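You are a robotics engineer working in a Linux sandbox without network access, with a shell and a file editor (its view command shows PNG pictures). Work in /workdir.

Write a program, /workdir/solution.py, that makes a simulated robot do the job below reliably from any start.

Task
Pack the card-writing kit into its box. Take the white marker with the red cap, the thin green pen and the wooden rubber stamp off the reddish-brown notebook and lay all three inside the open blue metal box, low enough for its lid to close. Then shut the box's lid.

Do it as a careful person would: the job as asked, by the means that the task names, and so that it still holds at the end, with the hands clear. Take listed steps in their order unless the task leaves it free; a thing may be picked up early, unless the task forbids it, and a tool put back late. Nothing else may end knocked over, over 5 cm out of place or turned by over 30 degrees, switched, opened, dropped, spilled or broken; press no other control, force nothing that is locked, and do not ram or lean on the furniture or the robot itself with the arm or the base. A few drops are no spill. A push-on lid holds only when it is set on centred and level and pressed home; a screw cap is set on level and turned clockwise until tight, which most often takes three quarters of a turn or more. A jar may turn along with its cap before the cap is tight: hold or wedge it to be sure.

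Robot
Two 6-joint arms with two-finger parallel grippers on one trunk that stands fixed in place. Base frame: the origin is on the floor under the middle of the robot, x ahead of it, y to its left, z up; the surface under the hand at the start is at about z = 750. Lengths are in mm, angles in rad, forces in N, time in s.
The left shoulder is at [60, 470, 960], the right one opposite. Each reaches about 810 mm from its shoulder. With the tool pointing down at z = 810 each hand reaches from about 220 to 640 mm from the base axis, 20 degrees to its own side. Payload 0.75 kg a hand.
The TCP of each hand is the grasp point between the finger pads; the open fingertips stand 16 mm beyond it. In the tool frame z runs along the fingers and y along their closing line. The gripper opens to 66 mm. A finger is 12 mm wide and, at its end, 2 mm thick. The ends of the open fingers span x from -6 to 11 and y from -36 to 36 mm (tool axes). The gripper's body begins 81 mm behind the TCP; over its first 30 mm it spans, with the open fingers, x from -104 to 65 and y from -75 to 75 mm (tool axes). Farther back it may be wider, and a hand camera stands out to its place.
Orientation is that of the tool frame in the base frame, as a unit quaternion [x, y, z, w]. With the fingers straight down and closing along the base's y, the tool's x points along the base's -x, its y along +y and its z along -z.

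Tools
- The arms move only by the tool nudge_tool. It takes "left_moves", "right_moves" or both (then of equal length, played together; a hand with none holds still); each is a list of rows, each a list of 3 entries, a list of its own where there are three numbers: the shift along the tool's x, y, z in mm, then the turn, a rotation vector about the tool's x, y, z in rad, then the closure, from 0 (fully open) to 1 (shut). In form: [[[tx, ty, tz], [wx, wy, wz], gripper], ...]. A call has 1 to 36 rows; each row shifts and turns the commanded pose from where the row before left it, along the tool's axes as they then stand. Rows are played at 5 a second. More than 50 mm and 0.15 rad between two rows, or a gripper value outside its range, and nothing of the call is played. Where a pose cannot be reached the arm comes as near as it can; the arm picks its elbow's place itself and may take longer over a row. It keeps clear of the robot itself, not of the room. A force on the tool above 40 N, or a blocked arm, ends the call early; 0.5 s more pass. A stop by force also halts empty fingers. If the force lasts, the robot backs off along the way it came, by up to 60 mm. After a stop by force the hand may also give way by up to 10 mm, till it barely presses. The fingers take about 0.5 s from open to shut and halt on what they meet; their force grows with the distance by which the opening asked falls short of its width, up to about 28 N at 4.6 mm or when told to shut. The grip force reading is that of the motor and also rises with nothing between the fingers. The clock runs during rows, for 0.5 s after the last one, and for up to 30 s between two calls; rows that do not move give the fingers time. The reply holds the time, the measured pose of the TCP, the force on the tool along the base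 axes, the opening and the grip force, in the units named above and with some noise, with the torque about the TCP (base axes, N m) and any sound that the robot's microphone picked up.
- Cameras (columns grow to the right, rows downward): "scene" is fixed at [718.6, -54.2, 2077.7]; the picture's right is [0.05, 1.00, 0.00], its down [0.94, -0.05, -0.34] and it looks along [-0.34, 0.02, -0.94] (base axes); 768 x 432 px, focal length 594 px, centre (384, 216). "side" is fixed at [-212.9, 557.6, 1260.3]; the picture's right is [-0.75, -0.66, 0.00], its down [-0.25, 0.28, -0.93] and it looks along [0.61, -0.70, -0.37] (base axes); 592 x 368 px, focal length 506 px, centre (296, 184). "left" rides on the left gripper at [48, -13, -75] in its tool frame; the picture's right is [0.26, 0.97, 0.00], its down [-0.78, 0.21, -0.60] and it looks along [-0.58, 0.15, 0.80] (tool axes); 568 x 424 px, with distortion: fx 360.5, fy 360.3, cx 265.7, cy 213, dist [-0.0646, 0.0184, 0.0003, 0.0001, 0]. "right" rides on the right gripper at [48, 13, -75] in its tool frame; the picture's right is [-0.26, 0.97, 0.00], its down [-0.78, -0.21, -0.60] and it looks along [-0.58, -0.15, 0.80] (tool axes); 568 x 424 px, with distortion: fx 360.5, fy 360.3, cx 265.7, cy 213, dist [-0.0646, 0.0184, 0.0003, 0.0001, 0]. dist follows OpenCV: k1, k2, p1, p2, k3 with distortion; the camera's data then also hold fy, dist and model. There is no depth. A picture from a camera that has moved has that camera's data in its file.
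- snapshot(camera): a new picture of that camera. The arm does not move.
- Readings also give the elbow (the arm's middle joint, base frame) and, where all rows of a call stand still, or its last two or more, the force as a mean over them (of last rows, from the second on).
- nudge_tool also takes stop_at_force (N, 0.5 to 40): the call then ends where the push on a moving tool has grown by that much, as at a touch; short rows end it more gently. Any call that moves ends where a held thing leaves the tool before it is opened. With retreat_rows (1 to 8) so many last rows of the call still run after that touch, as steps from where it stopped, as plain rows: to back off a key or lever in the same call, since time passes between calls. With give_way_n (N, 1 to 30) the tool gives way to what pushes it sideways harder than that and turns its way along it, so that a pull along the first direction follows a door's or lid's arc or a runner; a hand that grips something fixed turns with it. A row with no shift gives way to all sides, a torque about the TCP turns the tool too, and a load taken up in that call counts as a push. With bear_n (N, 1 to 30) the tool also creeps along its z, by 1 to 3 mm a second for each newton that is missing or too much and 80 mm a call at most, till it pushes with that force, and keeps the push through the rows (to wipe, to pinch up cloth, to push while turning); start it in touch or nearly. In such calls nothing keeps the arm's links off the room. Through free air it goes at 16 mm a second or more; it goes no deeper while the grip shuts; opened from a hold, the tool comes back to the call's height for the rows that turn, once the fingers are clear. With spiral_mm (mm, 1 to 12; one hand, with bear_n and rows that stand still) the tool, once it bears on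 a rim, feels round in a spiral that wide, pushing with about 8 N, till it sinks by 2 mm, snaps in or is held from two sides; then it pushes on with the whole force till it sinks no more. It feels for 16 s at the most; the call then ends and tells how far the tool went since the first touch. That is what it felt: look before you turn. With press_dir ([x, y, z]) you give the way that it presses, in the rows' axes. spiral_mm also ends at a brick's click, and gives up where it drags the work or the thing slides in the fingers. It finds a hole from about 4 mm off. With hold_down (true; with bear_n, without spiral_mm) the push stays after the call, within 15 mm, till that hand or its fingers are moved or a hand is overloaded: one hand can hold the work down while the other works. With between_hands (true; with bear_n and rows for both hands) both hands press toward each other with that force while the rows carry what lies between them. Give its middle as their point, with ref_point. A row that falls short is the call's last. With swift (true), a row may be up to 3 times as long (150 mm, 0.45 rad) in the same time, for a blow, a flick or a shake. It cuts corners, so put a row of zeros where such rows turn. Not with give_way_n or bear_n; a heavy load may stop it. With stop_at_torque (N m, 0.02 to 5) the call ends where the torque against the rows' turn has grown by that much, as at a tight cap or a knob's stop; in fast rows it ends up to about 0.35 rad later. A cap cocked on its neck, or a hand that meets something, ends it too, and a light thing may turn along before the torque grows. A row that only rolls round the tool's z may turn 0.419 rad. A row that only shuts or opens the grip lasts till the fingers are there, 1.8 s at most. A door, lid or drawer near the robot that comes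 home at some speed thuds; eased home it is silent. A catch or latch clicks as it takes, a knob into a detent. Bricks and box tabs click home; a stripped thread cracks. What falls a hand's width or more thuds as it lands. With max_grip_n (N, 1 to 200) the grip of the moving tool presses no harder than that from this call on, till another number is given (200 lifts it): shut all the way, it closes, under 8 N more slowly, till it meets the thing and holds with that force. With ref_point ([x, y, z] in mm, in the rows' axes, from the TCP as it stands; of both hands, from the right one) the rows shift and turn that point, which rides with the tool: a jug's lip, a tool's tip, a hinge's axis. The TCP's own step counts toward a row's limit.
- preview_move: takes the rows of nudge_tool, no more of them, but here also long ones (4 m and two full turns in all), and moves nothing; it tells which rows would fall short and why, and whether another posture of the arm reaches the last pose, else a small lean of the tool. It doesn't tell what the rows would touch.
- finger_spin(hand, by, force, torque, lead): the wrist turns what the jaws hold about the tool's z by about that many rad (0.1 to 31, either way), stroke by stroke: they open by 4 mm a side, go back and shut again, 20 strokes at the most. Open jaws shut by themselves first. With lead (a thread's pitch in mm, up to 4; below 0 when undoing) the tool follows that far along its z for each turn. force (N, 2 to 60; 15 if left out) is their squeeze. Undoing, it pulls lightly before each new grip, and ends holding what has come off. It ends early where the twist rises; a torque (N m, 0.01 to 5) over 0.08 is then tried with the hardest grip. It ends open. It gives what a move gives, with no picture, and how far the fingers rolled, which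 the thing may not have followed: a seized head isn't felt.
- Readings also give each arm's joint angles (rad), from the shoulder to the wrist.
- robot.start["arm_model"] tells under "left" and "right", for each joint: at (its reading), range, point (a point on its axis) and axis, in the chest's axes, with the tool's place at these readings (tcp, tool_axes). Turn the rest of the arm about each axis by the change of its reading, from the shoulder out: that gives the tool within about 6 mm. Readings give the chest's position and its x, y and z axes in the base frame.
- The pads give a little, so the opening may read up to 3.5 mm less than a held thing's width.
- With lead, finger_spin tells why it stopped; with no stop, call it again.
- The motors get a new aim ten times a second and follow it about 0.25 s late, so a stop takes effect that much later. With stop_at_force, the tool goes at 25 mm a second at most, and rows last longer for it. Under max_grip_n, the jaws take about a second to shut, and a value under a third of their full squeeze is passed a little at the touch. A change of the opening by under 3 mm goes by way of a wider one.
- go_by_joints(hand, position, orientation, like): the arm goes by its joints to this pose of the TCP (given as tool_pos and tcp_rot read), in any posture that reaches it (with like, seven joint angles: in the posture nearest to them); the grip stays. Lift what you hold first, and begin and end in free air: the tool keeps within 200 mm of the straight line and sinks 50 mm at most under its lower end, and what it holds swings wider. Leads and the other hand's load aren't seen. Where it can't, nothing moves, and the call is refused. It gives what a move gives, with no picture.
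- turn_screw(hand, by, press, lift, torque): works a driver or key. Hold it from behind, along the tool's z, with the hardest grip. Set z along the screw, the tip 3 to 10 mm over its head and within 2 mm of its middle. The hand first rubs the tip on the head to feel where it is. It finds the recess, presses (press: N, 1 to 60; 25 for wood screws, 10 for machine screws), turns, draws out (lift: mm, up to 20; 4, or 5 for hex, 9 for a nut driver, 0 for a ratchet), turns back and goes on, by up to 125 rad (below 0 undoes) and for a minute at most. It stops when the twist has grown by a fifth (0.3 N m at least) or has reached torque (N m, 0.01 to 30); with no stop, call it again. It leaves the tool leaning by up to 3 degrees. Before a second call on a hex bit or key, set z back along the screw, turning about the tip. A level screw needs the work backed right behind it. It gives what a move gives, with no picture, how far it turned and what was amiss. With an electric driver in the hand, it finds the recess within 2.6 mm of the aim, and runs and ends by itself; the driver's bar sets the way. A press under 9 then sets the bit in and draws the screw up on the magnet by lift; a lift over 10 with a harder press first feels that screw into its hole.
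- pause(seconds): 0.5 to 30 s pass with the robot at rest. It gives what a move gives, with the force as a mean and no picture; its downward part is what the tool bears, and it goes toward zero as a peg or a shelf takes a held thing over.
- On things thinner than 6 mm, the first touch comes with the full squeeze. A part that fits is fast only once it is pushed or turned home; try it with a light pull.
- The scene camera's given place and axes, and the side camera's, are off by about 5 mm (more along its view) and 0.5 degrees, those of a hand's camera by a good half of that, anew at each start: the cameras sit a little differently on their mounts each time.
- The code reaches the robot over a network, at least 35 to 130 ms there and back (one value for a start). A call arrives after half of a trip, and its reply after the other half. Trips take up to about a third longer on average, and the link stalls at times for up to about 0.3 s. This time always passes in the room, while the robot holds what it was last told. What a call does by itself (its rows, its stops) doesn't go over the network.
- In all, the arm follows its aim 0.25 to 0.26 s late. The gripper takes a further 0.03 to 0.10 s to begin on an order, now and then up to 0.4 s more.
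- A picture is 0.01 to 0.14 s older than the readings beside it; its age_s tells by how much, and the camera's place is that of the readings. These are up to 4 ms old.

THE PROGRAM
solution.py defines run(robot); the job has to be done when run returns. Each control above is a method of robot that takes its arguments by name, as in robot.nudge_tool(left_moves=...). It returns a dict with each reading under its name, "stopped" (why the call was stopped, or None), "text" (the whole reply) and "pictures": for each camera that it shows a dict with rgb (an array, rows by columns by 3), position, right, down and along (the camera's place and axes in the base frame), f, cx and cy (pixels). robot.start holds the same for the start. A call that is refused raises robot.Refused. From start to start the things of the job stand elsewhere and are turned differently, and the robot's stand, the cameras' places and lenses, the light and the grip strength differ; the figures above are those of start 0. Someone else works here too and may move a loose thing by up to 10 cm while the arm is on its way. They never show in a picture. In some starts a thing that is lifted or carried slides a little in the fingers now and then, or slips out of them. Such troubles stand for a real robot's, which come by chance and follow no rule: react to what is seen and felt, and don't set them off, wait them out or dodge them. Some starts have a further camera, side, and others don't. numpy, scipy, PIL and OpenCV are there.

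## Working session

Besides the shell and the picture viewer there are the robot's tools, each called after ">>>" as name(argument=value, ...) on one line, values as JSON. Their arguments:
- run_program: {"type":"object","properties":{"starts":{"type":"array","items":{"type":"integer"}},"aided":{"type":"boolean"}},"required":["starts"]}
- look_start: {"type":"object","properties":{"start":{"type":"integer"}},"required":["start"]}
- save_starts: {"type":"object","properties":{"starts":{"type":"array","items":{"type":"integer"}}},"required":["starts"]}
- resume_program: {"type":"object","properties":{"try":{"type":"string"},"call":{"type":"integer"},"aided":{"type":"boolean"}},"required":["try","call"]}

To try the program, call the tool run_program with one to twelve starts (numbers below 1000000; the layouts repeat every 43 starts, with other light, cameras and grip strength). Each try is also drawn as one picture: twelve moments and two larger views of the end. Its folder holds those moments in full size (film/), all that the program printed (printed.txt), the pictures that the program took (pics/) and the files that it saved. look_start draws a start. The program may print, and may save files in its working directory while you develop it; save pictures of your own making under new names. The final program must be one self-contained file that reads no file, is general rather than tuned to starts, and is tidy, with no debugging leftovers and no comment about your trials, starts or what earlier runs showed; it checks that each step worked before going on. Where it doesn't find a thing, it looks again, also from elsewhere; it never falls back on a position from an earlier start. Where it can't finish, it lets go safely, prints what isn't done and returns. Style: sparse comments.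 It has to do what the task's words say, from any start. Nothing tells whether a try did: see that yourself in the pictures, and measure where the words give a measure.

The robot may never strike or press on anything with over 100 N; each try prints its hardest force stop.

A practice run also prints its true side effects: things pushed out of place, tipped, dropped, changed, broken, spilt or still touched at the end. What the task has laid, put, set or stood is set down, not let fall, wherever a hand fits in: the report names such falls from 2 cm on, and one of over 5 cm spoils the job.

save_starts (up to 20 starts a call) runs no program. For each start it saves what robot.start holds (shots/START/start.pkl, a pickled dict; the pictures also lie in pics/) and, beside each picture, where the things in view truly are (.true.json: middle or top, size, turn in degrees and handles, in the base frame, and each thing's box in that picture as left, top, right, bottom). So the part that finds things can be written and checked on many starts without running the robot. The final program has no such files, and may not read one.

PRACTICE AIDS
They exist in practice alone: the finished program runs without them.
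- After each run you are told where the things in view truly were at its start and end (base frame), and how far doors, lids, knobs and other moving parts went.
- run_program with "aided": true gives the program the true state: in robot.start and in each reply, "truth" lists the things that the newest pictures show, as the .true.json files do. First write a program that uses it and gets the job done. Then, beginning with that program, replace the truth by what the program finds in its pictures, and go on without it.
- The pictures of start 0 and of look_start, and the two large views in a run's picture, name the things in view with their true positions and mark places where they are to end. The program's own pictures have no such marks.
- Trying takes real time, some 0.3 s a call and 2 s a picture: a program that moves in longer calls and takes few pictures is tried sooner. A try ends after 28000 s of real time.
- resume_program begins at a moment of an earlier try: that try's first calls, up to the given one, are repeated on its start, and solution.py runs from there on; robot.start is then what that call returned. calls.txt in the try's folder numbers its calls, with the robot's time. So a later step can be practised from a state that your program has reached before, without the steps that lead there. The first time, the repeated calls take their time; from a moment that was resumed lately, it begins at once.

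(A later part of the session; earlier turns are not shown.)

>>> run_program(starts=[3032,3033,3034,3035,3036,3037,3038,3039,3040,3041,3042])

```text
start 3032: the program ran to its end; ended at 319 s after 188 calls; force stops 0; side effects: none; picture: runs/041_start3032/film.png
truly, at the start (base frame, mm): marker pen middle [470.0, 90.0, 773.0], turned -90.0 degrees; cash box middle [392.0, -147.0, 776.0], turned 108.0 degrees; rubber stamp middle [340.0, 90.0, 803.0], turned -90.0 degrees; pen middle [410.0, 90.0, 769.0], turned -90.0 degrees; cash box lid middle [268.0, -187.0, 884.0], turned to 105.0 degrees (shut 0.0, open 105.0); notebook middle [400.0, 90.0, 757.0], turned -90.0 degrees; large brocade gift tub middle [330.0, -370.0, 767.0], turned -90.0 degrees; small brocade gift tub middle [450.0, -370.0, 768.0], turned -90.0 degrees; prayer mat case middle [655.0, 239.0, 954.0], turned 21.0 degrees; lemon tart box middle [653.0, 146.0, 887.0], turned 5.0 degrees; white flower sprig middle [713.0, 133.0, 899.0], turned -82.0 degrees
truly, at the end (base frame, mm): marker pen middle [413.0, -116.0, 764.0], turned 108.0 degrees; cash box middle [392.0, -147.0, 776.0], turned 108.0 degrees; rubber stamp middle [338.0, -96.0, 770.0], turned -130.0 degrees; pen middle [403.0, -183.0, 758.0], turned -71.0 degrees; cash box lid middle [394.0, -146.0, 826.0], turned to -0.0 degrees (shut 0.0, open 105.0); large brocade gift tub middle [330.0, -370.0, 767.0], turned -90.0 degrees; brown hamper lid middle [400.0, 604.0, 971.0], turned to 110.0 degrees (shut 0.0, open 110.0); brown hamper middle [400.0, 470.0, 812.0], turned -90.0 degrees; small brocade gift tub middle [450.0, -370.0, 768.0], turned -90.0 degrees; notebook middle [400.0, 90.0, 757.0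], turned -90.0 degrees
truly, parts that move: cash box lid turns from 0 (shut) to 105 (open) degrees: 105 at the start, -0 to 105 on the way, -0 at the end; brown hamper lid turns from 0 (shut) to 110 (open) degrees: 110 at the start, 110 to 110 on the way, 110 at the end
Setback: the marker is not where it was.
The kit is packed and the lid is shut.

start 3033: the program ran to its end; ended at 295 s after 172 calls; force stops 0; side effects: none; picture: runs/041_start3033/film.png
truly, at the start (base frame, mm): marker pen middle [420.0, 140.0, 773.0], turned -90.0 degrees; cash box middle [400.0, -95.0, 776.0], turned -3.0 degrees; rubber stamp middle [290.0, 140.0, 803.0], turned -90.0 degrees; pen middle [360.0, 140.0, 769.0], turned -90.0 degrees; cash box lid middle [407.0, 35.0, 884.0], turned to 105.0 degrees (shut 0.0, open 105.0); notebook middle [350.0, 140.0, 757.0], turned -90.0 degrees; large brocade gift tub middle [280.0, -320.0, 767.0], turned -90.0 degrees; prayer mat case middle [605.0, 289.0, 954.0], turned 21.0 degrees; small brocade gift tub middle [400.0, -320.0, 768.0], turned -90.0 degrees; lemon tart box middle [603.0, 196.0, 887.0], turned 5.0 degrees; white flower sprig middle [663.0, 183.0, 899.0], turned -82.0 degrees; white flower sprig middle [650.0, 238.0, 892.0], turned -81.0 degrees
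truly, at the end (base frame, mm): marker pen middle [391.0, -134.0, 762.0], turned 178.0 degrees; cash box middle [400.0, -95.0, 776.0], turned -3.0 degrees; rubber stamp middle [356.0, -63.0, 770.0], turned 117.0 degrees; pen middle [427.0, -95.0, 758.0], turned -21.0 degrees; cash box lid middle [400.0, -97.0, 826.0], turned to -0.0 degrees (shut 0.0, open 105.0); large brocade gift tub middle [280.0, -320.0, 767.0], turned -90.0 degrees; small brocade gift tub middle [400.0, -320.0, 768.0], turned -90.0 degrees; brown hamper middle [350.0, 520.0, 812.0], turned -90.0 degrees; notebook middle [350.0, 140.0, 757.0], turned -90.0 degrees; lining cloth middle [340.0, -520.0, 756.0]; prayer mat case middle [605.0, 289.0, 954.0], turned 21.0 degrees
truly, parts that move: cash box lid turns from 0 (shut) to 105 (open) degrees: 105 at the start, -0 to 105 on the way, -0 at the end; brown hamper lid turns from 0 (shut) to 110 (open) degrees: 110 at the start, 110 to 110 on the way, 110 at the end; heat gun switch slides from 0 (shut) to 21 (open) mm: 0 at the start, 0 to 0 on the way, 0 at the end
The kit is packed and the lid is shut.

start 3034: the program ran to its end; ended at 305 s after 175 calls; force stops 0; side effects: none; picture: runs/041_start3034/film.png
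truly, at the start (base frame, mm): marker pen middle [420.0, 140.0, 773.0], turned -90.0 degrees; cash box middle [384.0, -123.0, 776.0], turned -177.0 degrees; rubber stamp middle [290.0, 140.0, 803.0], turned -90.0 degrees; pen middle [360.0, 140.0, 769.0], turned -90.0 degrees; cash box lid middle [390.0, -253.0, 884.0], turned to 105.0 degrees (shut 0.0, open 105.0); notebook middle [350.0, 140.0, 757.0], turned -90.0 degrees; large brocade gift tub middle [280.0, -320.0, 767.0], turned -90.0 degrees; small brocade gift tub middle [400.0, -320.0, 768.0], turned -90.0 degrees; lemon tart box middle [603.0, 196.0, 887.0], turned 5.0 degrees; prayer mat case middle [605.0, 289.0, 954.0], turned 21.0 degrees; white flower sprig middle [663.0, 183.0, 899.0], turned -82.0 degrees; white flower sprig middle [650.0, 239.0, 892.0], turned -81.0 degrees; heat gun switch middle [572.0, -367.0, 804.0], slid to 0.0 (shut 0.0, open 21.0); leaf sprig middle [661.0, 234.0, 918.0], turned -81.0 degrees; leaf sprig middle [682.0, 174.0, 894.0], turned -81.0 degrees; heat gun middle [643.0, -342.0, 782.0], turned 10.0 degrees
truly, at the end (base frame, mm): marker pen middle [348.0, -92.0, 764.0], turned 2.0 degrees; cash box middle [384.0, -123.0, 776.0], turned -177.0 degrees; rubber stamp middle [341.0, -162.0, 770.0], turned -88.0 degrees; pen middle [415.0, -109.0, 759.0], turned -2.0 degrees; cash box lid middle [384.0, -121.0, 826.0], turned to -0.0 degrees (shut 0.0, open 105.0); large brocade gift tub middle [280.0, -320.0, 767.0], turned -90.0 degrees; small brocade gift tub middle [400.0, -320.0, 768.0], turned -90.0 degrees; brown hamper middle [350.0, 520.0, 812.0], turned -90.0 degrees; notebook middle [350.0, 140.0, 757.0], turned -90.0 degrees; brown hamper lid middle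 [350.0, 654.0, 971.0], turned to 110.0 degrees (shut 0.0, open 110.0); lining cloth middle [340.0, -520.0, 756.0]; prayer mat case middle [605.0, 289.0, 954.0], turned 21.0 degrees; heat gun switch middle [572.0, -367.0, 804.0], slid to 0.0 (shut 0.0, open 21.0)
truly, parts that move: cash box lid turns from 0 (shut) to 105 (open) degrees: 105 at the start, -0 to 105 on the way, -0 at the end; heat gun switch slides from 0 (shut) to 21 (open) mm: 0 at the start, 0 to 0 on the way, 0 at the end; brown hamper lid turns from 0 (shut) to 110 (open) degrees: 110 at the start, 110 to 110 on the way, 110 at the end; packed hamper lid turns from 0 (shut) to 110 (open) degrees: 109.5 at the start, 109.5 to 109.5 on the way, 109.5 at the end
The kit is packed and the lid is shut.

start 3035: the program ran to its end; ended at 289 s after 169 calls; force stops 0; side effects: none; picture: runs/041_start3035/film.png
truly, at the start (base frame, mm): marker pen middle [470.0, 190.0, 773.0], turned -90.0 degrees; cash box middle [406.0, -47.0, 776.0], turned -64.0 degrees; rubber stamp middle [340.0, 190.0, 803.0], turned -90.0 degrees; pen middle [410.0, 190.0, 769.0], turned -90.0 degrees; cash box lid middle [523.0, 11.0, 884.0], turned to 105.0 degrees (shut 0.0, open 105.0); notebook middle [400.0, 190.0, 757.0], turned -90.0 degrees; large brocade gift tub middle [330.0, -270.0, 767.0], turned -90.0 degrees; prayer mat case middle [655.0, 339.0, 954.0], turned 21.0 degrees; lemon tart box middle [653.0, 246.0, 887.0], turned 5.0 degrees; white flower sprig middle [713.0, 233.0, 899.0], turned -82.0 degrees; small brocade gift tub middle [450.0, -270.0, 768.0], turned -90.0 degrees; white flower sprig middle [700.0, 288.0, 892.0], turned -81.0 degrees; leaf sprig middle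 [711.0, 284.0, 918.0], turned -81.0 degrees; leaf sprig middle [732.0, 224.0, 894.0], turned -81.0 degrees
truly, at the end (base frame, mm): marker pen middle [366.0, -29.0, 763.0], turned -81.0 degrees; cash box middle [406.0, -47.0, 776.0], turned -64.0 degrees; rubber stamp middle [452.0, -100.0, 770.0], turned 177.0 degrees; pen middle [414.0, -88.0, 759.0], turned -86.0 degrees; cash box lid middle [404.0, -48.0, 826.0], turned to -0.0 degrees (shut 0.0, open 105.0); large brocade gift tub middle [330.0, -270.0, 767.0], turned -90.0 degrees; notebook middle [400.0, 190.0, 757.0], turned -90.0 degrees; small brocade gift tub middle [450.0, -270.0, 768.0], turned -90.0 degrees; lining cloth middle [390.0, -470.0, 756.0]; brown hamper middle [400.0, 570.0, 812.0], turned -90.0 degrees
truly, parts that move: cash box lid turns from 0 (shut) to 105 (open) degrees: 105 at the start, -0 to 105 on the way, -0 at the end; brown hamper lid turns from 0 (shut) to 110 (open) degrees: 110 at the start, 110 to 110 on the way, 110 at the end
The kit is packed and the lid is shut.

start 3036: the program ran to its end; ended at 324 s after 179 calls; force stops 0; side effects: none; picture: runs/041_start3036/film.png
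truly, at the start (base frame, mm): marker pen middle [470.0, 140.0, 773.0], turned -90.0 degrees; cash box middle [377.0, -92.0, 776.0], turned -160.0 degrees; rubber stamp middle [340.0, 140.0, 803.0], turned -90.0 degrees; pen middle [410.0, 140.0, 769.0], turned -90.0 degrees; cash box lid middle [421.0, -215.0, 884.0], turned to 105.0 degrees (shut 0.0, open 105.0); notebook middle [400.0, 140.0, 757.0], turned -90.0 degrees; large brocade gift tub middle [330.0, -320.0, 767.0], turned -90.0 degrees; small brocade gift tub middle [450.0, -320.0, 768.0], turned -90.0 degrees; prayer mat case middle [655.0, 289.0, 954.0], turned 21.0 degrees; lemon tart box middle [653.0, 196.0, 887.0], turned 5.0 degrees
truly, at the end (base frame, mm): marker pen middle [333.0, -71.0, 764.0], turned 19.0 degrees; cash box middle [377.0, -92.0, 776.0], turned -160.0 degrees; rubber stamp middle [338.0, -136.0, 770.0], turned -70.0 degrees; pen middle [400.0, -81.0, 758.0], turned 17.0 degrees; cash box lid middle [376.0, -90.0, 826.0], turned to -0.0 degrees (shut 0.0, open 105.0); large brocade gift tub middle [330.0, -320.0, 767.0], turned -90.0 degrees; small brocade gift tub middle [450.0, -320.0, 768.0], turned -90.0 degrees; brown hamper middle [400.0, 520.0, 812.0], turned -90.0 degrees; notebook middle [400.0, 140.0, 757.0], turned -90.0 degrees; brown hamper lid middle [400.0, 654.0, 971.0], turned to 110.0 degrees (shut 0.0, open 110.0); lining cloth middle [390.0, -520.0, 756.0]
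truly, parts that move: cash box lid turns from 0 (shut) to 105 (open) degrees: 105 at the start, -0 to 105 on the way, -0 at the end; brown hamper lid turns from 0 (shut) to 110 (open) degrees: 110 at the start, 110 to 110 on the way, 110 at the end
The kit is packed and the lid is shut.

start 3037: the program ran to its end; ended at 306 s after 166 calls; force stops 0; side effects: none; picture: runs/041_start3037/film.png
truly, at the start (base frame, mm): marker pen middle [420.0, 190.0, 773.0], turned -90.0 degrees; cash box middle [374.0, -35.0, 776.0], turned 18.0 degrees; rubber stamp middle [290.0, 190.0, 803.0], turned -90.0 degrees; pen middle [360.0, 190.0, 769.0], turned -90.0 degrees; cash box lid middle [334.0, 89.0, 884.0], turned to 105.0 degrees (shut 0.0, open 105.0); notebook middle [350.0, 190.0, 757.0], turned -90.0 degrees; prayer mat case middle [605.0, 339.0, 954.0], turned 21.0 degrees; lemon tart box middle [603.0, 246.0, 887.0], turned 5.0 degrees; large brocade gift tub middle [280.0, -270.0, 767.0], turned -90.0 degrees; white flower sprig middle [663.0, 233.0, 899.0], turned -82.0 degrees; white flower sprig middle [650.0, 288.0, 892.0], turned -81.0 degrees; small brocade gift tub middle [400.0, -270.0, 768.0], turned -90.0 degrees; leaf sprig middle [661.0, 284.0, 918.0], turned -81.0 degrees; leaf sprig middle [682.0, 224.0, 894.0], turned -81.0 degrees; white flower sprig middle [697.0, 229.0, 901.0], turned -81.0 degrees; shrink film middle [676.0, 288.0, 903.0]
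truly, at the end (base frame, mm): marker pen middle [357.0, -80.0, 762.0], turned 16.0 degrees; cash box middle [374.0, -35.0, 776.0], turned 18.0 degrees; rubber stamp middle [324.0, -27.0, 770.0], turned -71.0 degrees; pen middle [405.0, -38.0, 758.0], turned 16.0 degrees; cash box lid middle [375.0, -37.0, 826.0], turned to -0.0 degrees (shut 0.0, open 105.0); large brocade gift tub middle [280.0, -270.0, 767.0], turned -90.0 degrees; notebook middle [350.0, 190.0, 757.0], turned -90.0 degrees; small brocade gift tub middle [400.0, -270.0, 768.0], turned -90.0 degrees; lining cloth middle [340.0, -470.0, 756.0]; brown hamper middle [350.0, 570.0, 812.0], turned -90.0 degrees; lemon tart box middle [603.0, 246.0, 887.0], turned 5.0 degrees; brown hamper lid middle [350.0, 704.0, 971.0], turned to 110.0 degrees (shut 0.0, open 110.0); heat gun switch middle [572.0, -317.0, 804.0], slid to 0.0 (shut 0.0, open 21.0)
truly, parts that move: cash box lid turns from 0 (shut) to 105 (open) degrees: 105 at the start, -0 to 105 on the way, -0 at the end; brown hamper lid turns from 0 (shut) to 110 (open) degrees: 110 at the start, 110 to 110 on the way, 110 at the end; heat gun switch slides from 0 (shut) to 21 (open) mm: 0 at the start, 0 to 0 on the way, 0 at the end; packed hamper lid turns from 0 (shut) to 110 (open) degrees: 109.5 at the start, 109.5 to 109.5 on the way, 109.5 at the end
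The kit is packed and the lid is shut.

start 3038: the program ran to its end; ended at 307 s after 183 calls; force stops 0; side effects: none; picture: runs/041_start3038/film.png
truly, at the start (base frame, mm): marker pen middle [420.0, 90.0, 773.0], turned -90.0 degrees; cash box middle [322.0, -163.0, 776.0], turned -12.0 degrees; rubber stamp middle [290.0, 90.0, 803.0], turned -90.0 degrees; pen middle [360.0, 90.0, 769.0], turned -90.0 degrees; cash box lid middle [348.0, -36.0, 884.0], turned to 105.0 degrees (shut 0.0, open 105.0); notebook middle [350.0, 90.0, 757.0], turned -90.0 degrees; small brocade gift tub middle [400.0, -370.0, 768.0], turned -90.0 degrees; large brocade gift tub middle [280.0, -370.0, 767.0], turned -90.0 degrees; prayer mat case middle [605.0, 239.0, 954.0], turned 21.0 degrees; lemon tart box middle [603.0, 146.0, 887.0], turned 5.0 degrees; heat gun switch middle [572.0, -417.0, 804.0], slid to 0.0 (shut 0.0, open 21.0); heat gun middle [643.0, -392.0, 782.0], turned 10.0 degrees; white flower sprig middle [663.0, 133.0, 899.0], turned -82.0 degrees; white flower sprig middle [650.0, 188.0, 892.0], turned -81.0 degrees; leaf sprig middle [661.0, 184.0, 918.0], turned -81.0 degrees; leaf sprig middle [682.0, 124.0, 894.0], turned -81.0 degrees
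truly, at the end (base frame, mm): marker pen middle [277.0, -191.0, 764.0], turned -13.0 degrees; cash box middle [322.0, -163.0, 776.0], turned -12.0 degrees; rubber stamp middle [390.0, -148.0, 770.0], turned 78.0 degrees; pen middle [348.0, -182.0, 760.0], turned -29.0 degrees; cash box lid middle [322.0, -165.0, 826.0], turned to -0.0 degrees (shut 0.0, open 105.0); large brocade gift tub middle [280.0, -370.0, 767.0], turned -90.0 degrees; brown hamper middle [350.0, 470.0, 812.0], turned -90.0 degrees; small brocade gift tub middle [400.0, -370.0, 768.0], turned -90.0 degrees; notebook middle [350.0, 90.0, 757.0], turned -90.0 degrees; prayer mat case middle [605.0, 239.0, 954.0], turned 21.0 degrees; lining cloth middle [340.0, -570.0, 756.0]
truly, parts that move: cash box lid turns from 0 (shut) to 105 (open) degrees: 105 at the start, -0 to 105 on the way, -0 at the end; heat gun switch slides from 0 (shut) to 21 (open) mm: 0 at the start, 0 to 0 on the way, 0 at the end; packed hamper lid turns from 0 (shut) to 110 (open) degrees: 109.5 at the start, 109.5 to 109.5 on the way, 109.5 at the end; brown hamper lid turns from 0 (shut) to 110 (open) degrees: 110 at the start, 110 to 110 on the way, 110 at the end
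Setback: the marker is not where it was.
The kit is packed and the lid is shut.

start 3039: the program ran to its end; ended at 338 s after 184 calls; force stops 0; side effects: none; picture: runs/041_start3039/film.png
truly, at the start (base frame, mm): marker pen middle [420.0, 140.0, 773.0], turned -90.0 degrees; cash box middle [331.0, -99.0, 776.0], turned 84.0 degrees; rubber stamp middle [290.0, 140.0, 803.0], turned -90.0 degrees; pen middle [360.0, 140.0, 769.0], turned -90.0 degrees; cash box lid middle [202.0, -86.0, 884.0], turned to 105.0 degrees (shut 0.0, open 105.0); notebook middle [350.0, 140.0, 757.0], turned -90.0 degrees; lemon tart box middle [603.0, 196.0, 887.0], turned 5.0 degrees; prayer mat case middle [605.0, 289.0, 954.0], turned 21.0 degrees; white flower sprig middle [663.0, 183.0, 899.0], turned -82.0 degrees; large brocade gift tub middle [280.0, -320.0, 767.0], turned -90.0 degrees; white flower sprig middle [650.0, 238.0, 892.0], turned -81.0 degrees; leaf sprig middle [661.0, 234.0, 918.0], turned -81.0 degrees; small brocade gift tub middle [400.0, -320.0, 768.0], turned -90.0 degrees; leaf sprig middle [682.0, 174.0, 894.0], turned -81.0 degrees; white flower sprig middle [697.0, 179.0, 901.0], turned -81.0 degrees
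truly, at the end (base frame, mm): marker pen middle [371.0, -72.0, 763.0], turned 83.0 degrees; cash box middle [331.0, -99.0, 776.0], turned 84.0 degrees; rubber stamp middle [297.0, -58.0, 770.0], turned -36.0 degrees; pen middle [330.0, -139.0, 760.0], turned 84.0 degrees; cash box lid middle [333.0, -99.0, 826.0], turned to -0.0 degrees (shut 0.0, open 105.0); large brocade gift tub middle [280.0, -320.0, 767.0], turned -90.0 degrees; small brocade gift tub middle [400.0, -320.0, 768.0], turned -90.0 degrees; brown hamper middle [350.0, 520.0, 812.0], turned -90.0 degrees; notebook middle [350.0, 140.0, 757.0], turned -90.0 degrees; prayer mat case middle [605.0, 289.0, 954.0], turned 21.0 degrees; lining cloth middle [340.0, -520.0, 756.0]; lemon tart box middle [603.0, 196.0, 887.0], turned 5.0 degrees; heat gun switch middle [572.0, -367.0, 804.0], slid to 0.0 (shut 0.0, open 21.0)
truly, parts that move: cash box lid turns from 0 (shut) to 105 (open) degrees: 105 at the start, -0 to 105 on the way, -0 at the end; heat gun switch slides from 0 (shut) to 21 (open) mm: 0 at the start, 0 to 0 on the way, 0 at the end; brown hamper lid turns from 0 (shut) to 110 (open) degrees: 110 at the start, 110 to 110 on the way, 110 at the end
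Setback: the pen is not where it was.
The kit is packed and the lid is shut.

start 3040: the program ran to its end; ended at 286 s after 168 calls; force stops 0; side effects: none; picture: runs/041_start3040/film.png
truly, at the start (base frame, mm): marker pen middle [420.0, 140.0, 773.0], turned -90.0 degrees; cash box middle [326.0, -118.0, 776.0], turned 75.0 degrees; rubber stamp middle [290.0, 140.0, 803.0], turned -90.0 degrees; pen middle [360.0, 140.0, 769.0], turned -90.0 degrees; cash box lid middle [201.0, -84.0, 884.0], turned to 105.0 degrees (shut 0.0, open 105.0); lining cloth middle [340.0, -520.0, 756.0]; heat gun plug middle [540.0, -718.0, 900.0], turned 180.0 degrees; notebook middle [350.0, 140.0, 757.0], turned -90.0 degrees; heat gun switch middle [572.0, -367.0, 804.0], slid to 0.0 (shut 0.0, open 21.0); small brocade gift tub middle [400.0, -320.0, 768.0], turned -90.0 degrees; large brocade gift tub middle [280.0, -320.0, 767.0], turned -90.0 degrees; heat gun middle [643.0, -342.0, 782.0], turned 10.0 degrees; heat gun cord middle [594.0, -589.0, 757.0]; lemon tart box middle [603.0, 196.0, 887.0], turned 5.0 degrees; prayer mat case middle [605.0, 289.0, 954.0], turned 21.0 degrees; white flower sprig middle [663.0, 183.0, 899.0], turned -82.0 degrees
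truly, at the end (base frame, mm): marker pen middle [353.0, -136.0, 764.0], turned 74.0 degrees; cash box middle [326.0, -118.0, 776.0], turned 75.0 degrees; rubber stamp middle [289.0, -158.0, 770.0], turned -16.0 degrees; pen middle [343.0, -77.0, 760.0], turned -105.0 degrees; cash box lid middle [328.0, -118.0, 826.0], turned to -0.0 degrees (shut 0.0, open 105.0); large brocade gift tub middle [280.0, -320.0, 767.0], turned -90.0 degrees; small brocade gift tub middle [400.0, -320.0, 768.0], turned -90.0 degrees; brown hamper middle [350.0, 520.0, 812.0], turned -90.0 degrees; notebook middle [350.0, 140.0, 757.0], turned -90.0 degrees; brown hamper lid middle [350.0, 654.0, 971.0], turned to 110.0 degrees (shut 0.0, open 110.0); lining cloth middle [340.0, -520.0, 756.0]; prayer mat case middle [605.0, 289.0, 954.0], turned 21.0 degrees; heat gun switch middle [572.0, -367.0, 804.0], slid to 0.0 (shut 0.0, open 21.0); lemon tart box middle [603.0, 196.0, 887.0], turned 5.0 degrees
truly, parts that move: cash box lid turns from 0 (shut) to 105 (open) degrees: 105 at the start, -0 to 105 on the way, -0 at the end; heat gun switch slides from 0 (shut) to 21 (open) mm: 0 at the start, 0 to 0 on the way, 0 at the end; brown hamper lid turns from 0 (shut) to 110 (open) degrees: 110 at the start, 110 to 110 on the way, 110 at the end
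The kit is packed and the lid is shut.

start 3041: the program ran to its end; ended at 311 s after 169 calls; force stops 0; side effects: none; picture: runs/041_start3041/film.png
truly, at the start (base frame, mm): marker pen middle [420.0, 90.0, 773.0], turned -90.0 degrees; cash box middle [340.0, -178.0, 776.0], turned 80.0 degrees; rubber stamp middle [290.0, 90.0, 803.0], turned -90.0 degrees; pen middle [360.0, 90.0, 769.0], turned -90.0 degrees; cash box lid middle [212.0, -155.0, 884.0], turned to 105.0 degrees (shut 0.0, open 105.0); notebook middle [350.0, 90.0, 757.0], turned -90.0 degrees; large brocade gift tub middle [280.0, -370.0, 767.0], turned -90.0 degrees; small brocade gift tub middle [400.0, -370.0, 768.0], turned -90.0 degrees; lemon tart box middle [603.0, 146.0, 887.0], turned 5.0 degrees; prayer mat case middle [605.0, 239.0, 954.0], turned 21.0 degrees; white flower sprig middle [663.0, 133.0, 899.0], turned -82.0 degrees; white flower sprig middle [650.0, 189.0, 892.0], turned -81.0 degrees; leaf sprig middle [661.0, 184.0, 918.0], turned -81.0 degrees; leaf sprig middle [682.0, 124.0, 894.0], turned -81.0 degrees; white flower sprig middle [697.0, 130.0, 901.0], turned -81.0 degrees; shrink film middle [676.0, 189.0, 903.0]
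truly, at the end (base frame, mm): marker pen middle [370.0, -191.0, 764.0], turned 76.0 degrees; cash box middle [340.0, -178.0, 776.0], turned 80.0 degrees; rubber stamp middle [336.0, -111.0, 770.0], turned -100.0 degrees; pen middle [315.0, -180.0, 759.0], turned -103.0 degrees; cash box lid middle [342.0, -178.0, 826.0], turned to -0.0 degrees (shut 0.0, open 105.0); large brocade gift tub middle [280.0, -370.0, 767.0], turned -90.0 degrees; brown hamper middle [350.0, 470.0, 812.0], turned -90.0 degrees; small brocade gift tub middle [400.0, -370.0, 768.0], turned -90.0 degrees; notebook middle [350.0, 90.0, 757.0], turned -90.0 degrees; prayer mat case middle [605.0, 239.0, 954.0], turned 21.0 degrees; lining cloth middle [340.0, -570.0, 756.0]
truly, parts that move: cash box lid turns from 0 (shut) to 105 (open) degrees: 105 at the start, -0 to 105 on the way, -0 at the end; brown hamper lid turns from 0 (shut) to 110 (open) degrees: 110 at the start, 110 to 110 on the way, 110 at the end; packed hamper lid turns from 0 (shut) to 110 (open) degrees: 109.5 at the start, 109.5 to 109.5 on the way, 109.5 at the end; heat gun switch slides from 0 (shut) to 21 (open) mm: 0 at the start, 0 to 0 on the way, 0 at the end
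The kit is packed and the lid is shut.

start 3042: the program ran to its end; ended at 272 s after 160 calls; force stops 0; side effects: none; picture: runs/041_start3042/film.png
truly, at the start (base frame, mm): marker pen middle [420.0, 190.0, 773.0], turned -90.0 degrees; cash box middle [424.0, -29.0, 776.0], turned -18.0 degrees; rubber stamp middle [290.0, 190.0, 803.0], turned -90.0 degrees; pen middle [360.0, 190.0, 769.0], turned -90.0 degrees; cash box lid middle [463.0, 95.0, 884.0], turned to 105.0 degrees (shut 0.0, open 105.0); notebook middle [350.0, 190.0, 757.0], turned -90.0 degrees; prayer mat case middle [605.0, 339.0, 954.0], turned 21.0 degrees; lemon tart box middle [603.0, 246.0, 887.0], turned 5.0 degrees; large brocade gift tub middle [280.0, -270.0, 767.0], turned -90.0 degrees; white flower sprig middle [663.0, 233.0, 899.0], turned -82.0 degrees; small brocade gift tub middle [400.0, -270.0, 768.0], turned -90.0 degrees; white flower sprig middle [650.0, 288.0, 892.0], turned -81.0 degrees; leaf sprig middle [661.0, 284.0, 918.0], turned -81.0 degrees; leaf sprig middle [682.0, 224.0, 894.0], turned -81.0 degrees; white flower sprig middle [697.0, 229.0, 901.0], turned -81.0 degrees; shrink film middle [676.0, 288.0, 903.0]
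truly, at the end (base frame, mm): marker pen middle [383.0, -55.0, 763.0], turned -18.0 degrees; cash box middle [424.0, -29.0, 776.0], turned -17.0 degrees; rubber stamp middle [464.0, -48.0, 770.0], turned -108.0 degrees; pen middle [426.0, -22.0, 760.0], turned 0.0 degrees; cash box lid middle [423.0, -31.0, 826.0], turned to -0.0 degrees (shut 0.0, open 105.0); large brocade gift tub middle [280.0, -270.0, 767.0], turned -90.0 degrees; small brocade gift tub middle [400.0, -270.0, 768.0], turned -90.0 degrees; notebook middle [350.0, 190.0, 757.0], turned -90.0 degrees; lining cloth middle [340.0, -470.0, 756.0]; prayer mat case middle [605.0, 339.0, 954.0], turned 21.0 degrees; brown hamper middle [350.0, 570.0, 812.0], turned -90.0 degrees; lemon tart box middle [603.0, 246.0, 887.0], turned 5.0 degrees; brown hamper lid middle [350.0, 704.0, 971.0], turned to 110.0 degrees (shut 0.0, open 110.0); heat gun switch middle [572.0, -317.0, 804.0], slid to 0.0 (shut 0.0, open 21.0); white flower sprig middle [650.0, 288.0, 892.0], turned -81.0 degrees; white flower sprig middle [663.0, 233.0, 899.0], turned -82.0 degrees
truly, parts that move: cash box lid turns from 0 (shut) to 105 (open) degrees: 105 at the start, -0 to 105 on the way, -0 at the end; brown hamper lid turns from 0 (shut) to 110 (open) degrees: 110 at the start, 110 to 110 on the way, 110 at the end; heat gun switch slides from 0 (shut) to 21 (open) mm: 0 at the start, 0 to 0 on the way, 0 at the end; packed hamper lid turns from 0 (shut) to 110 (open) degrees: 109.5 at the start, 109.5 to 109.5 on the way, 109.5 at the end
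The kit is packed and the lid is shut.
```

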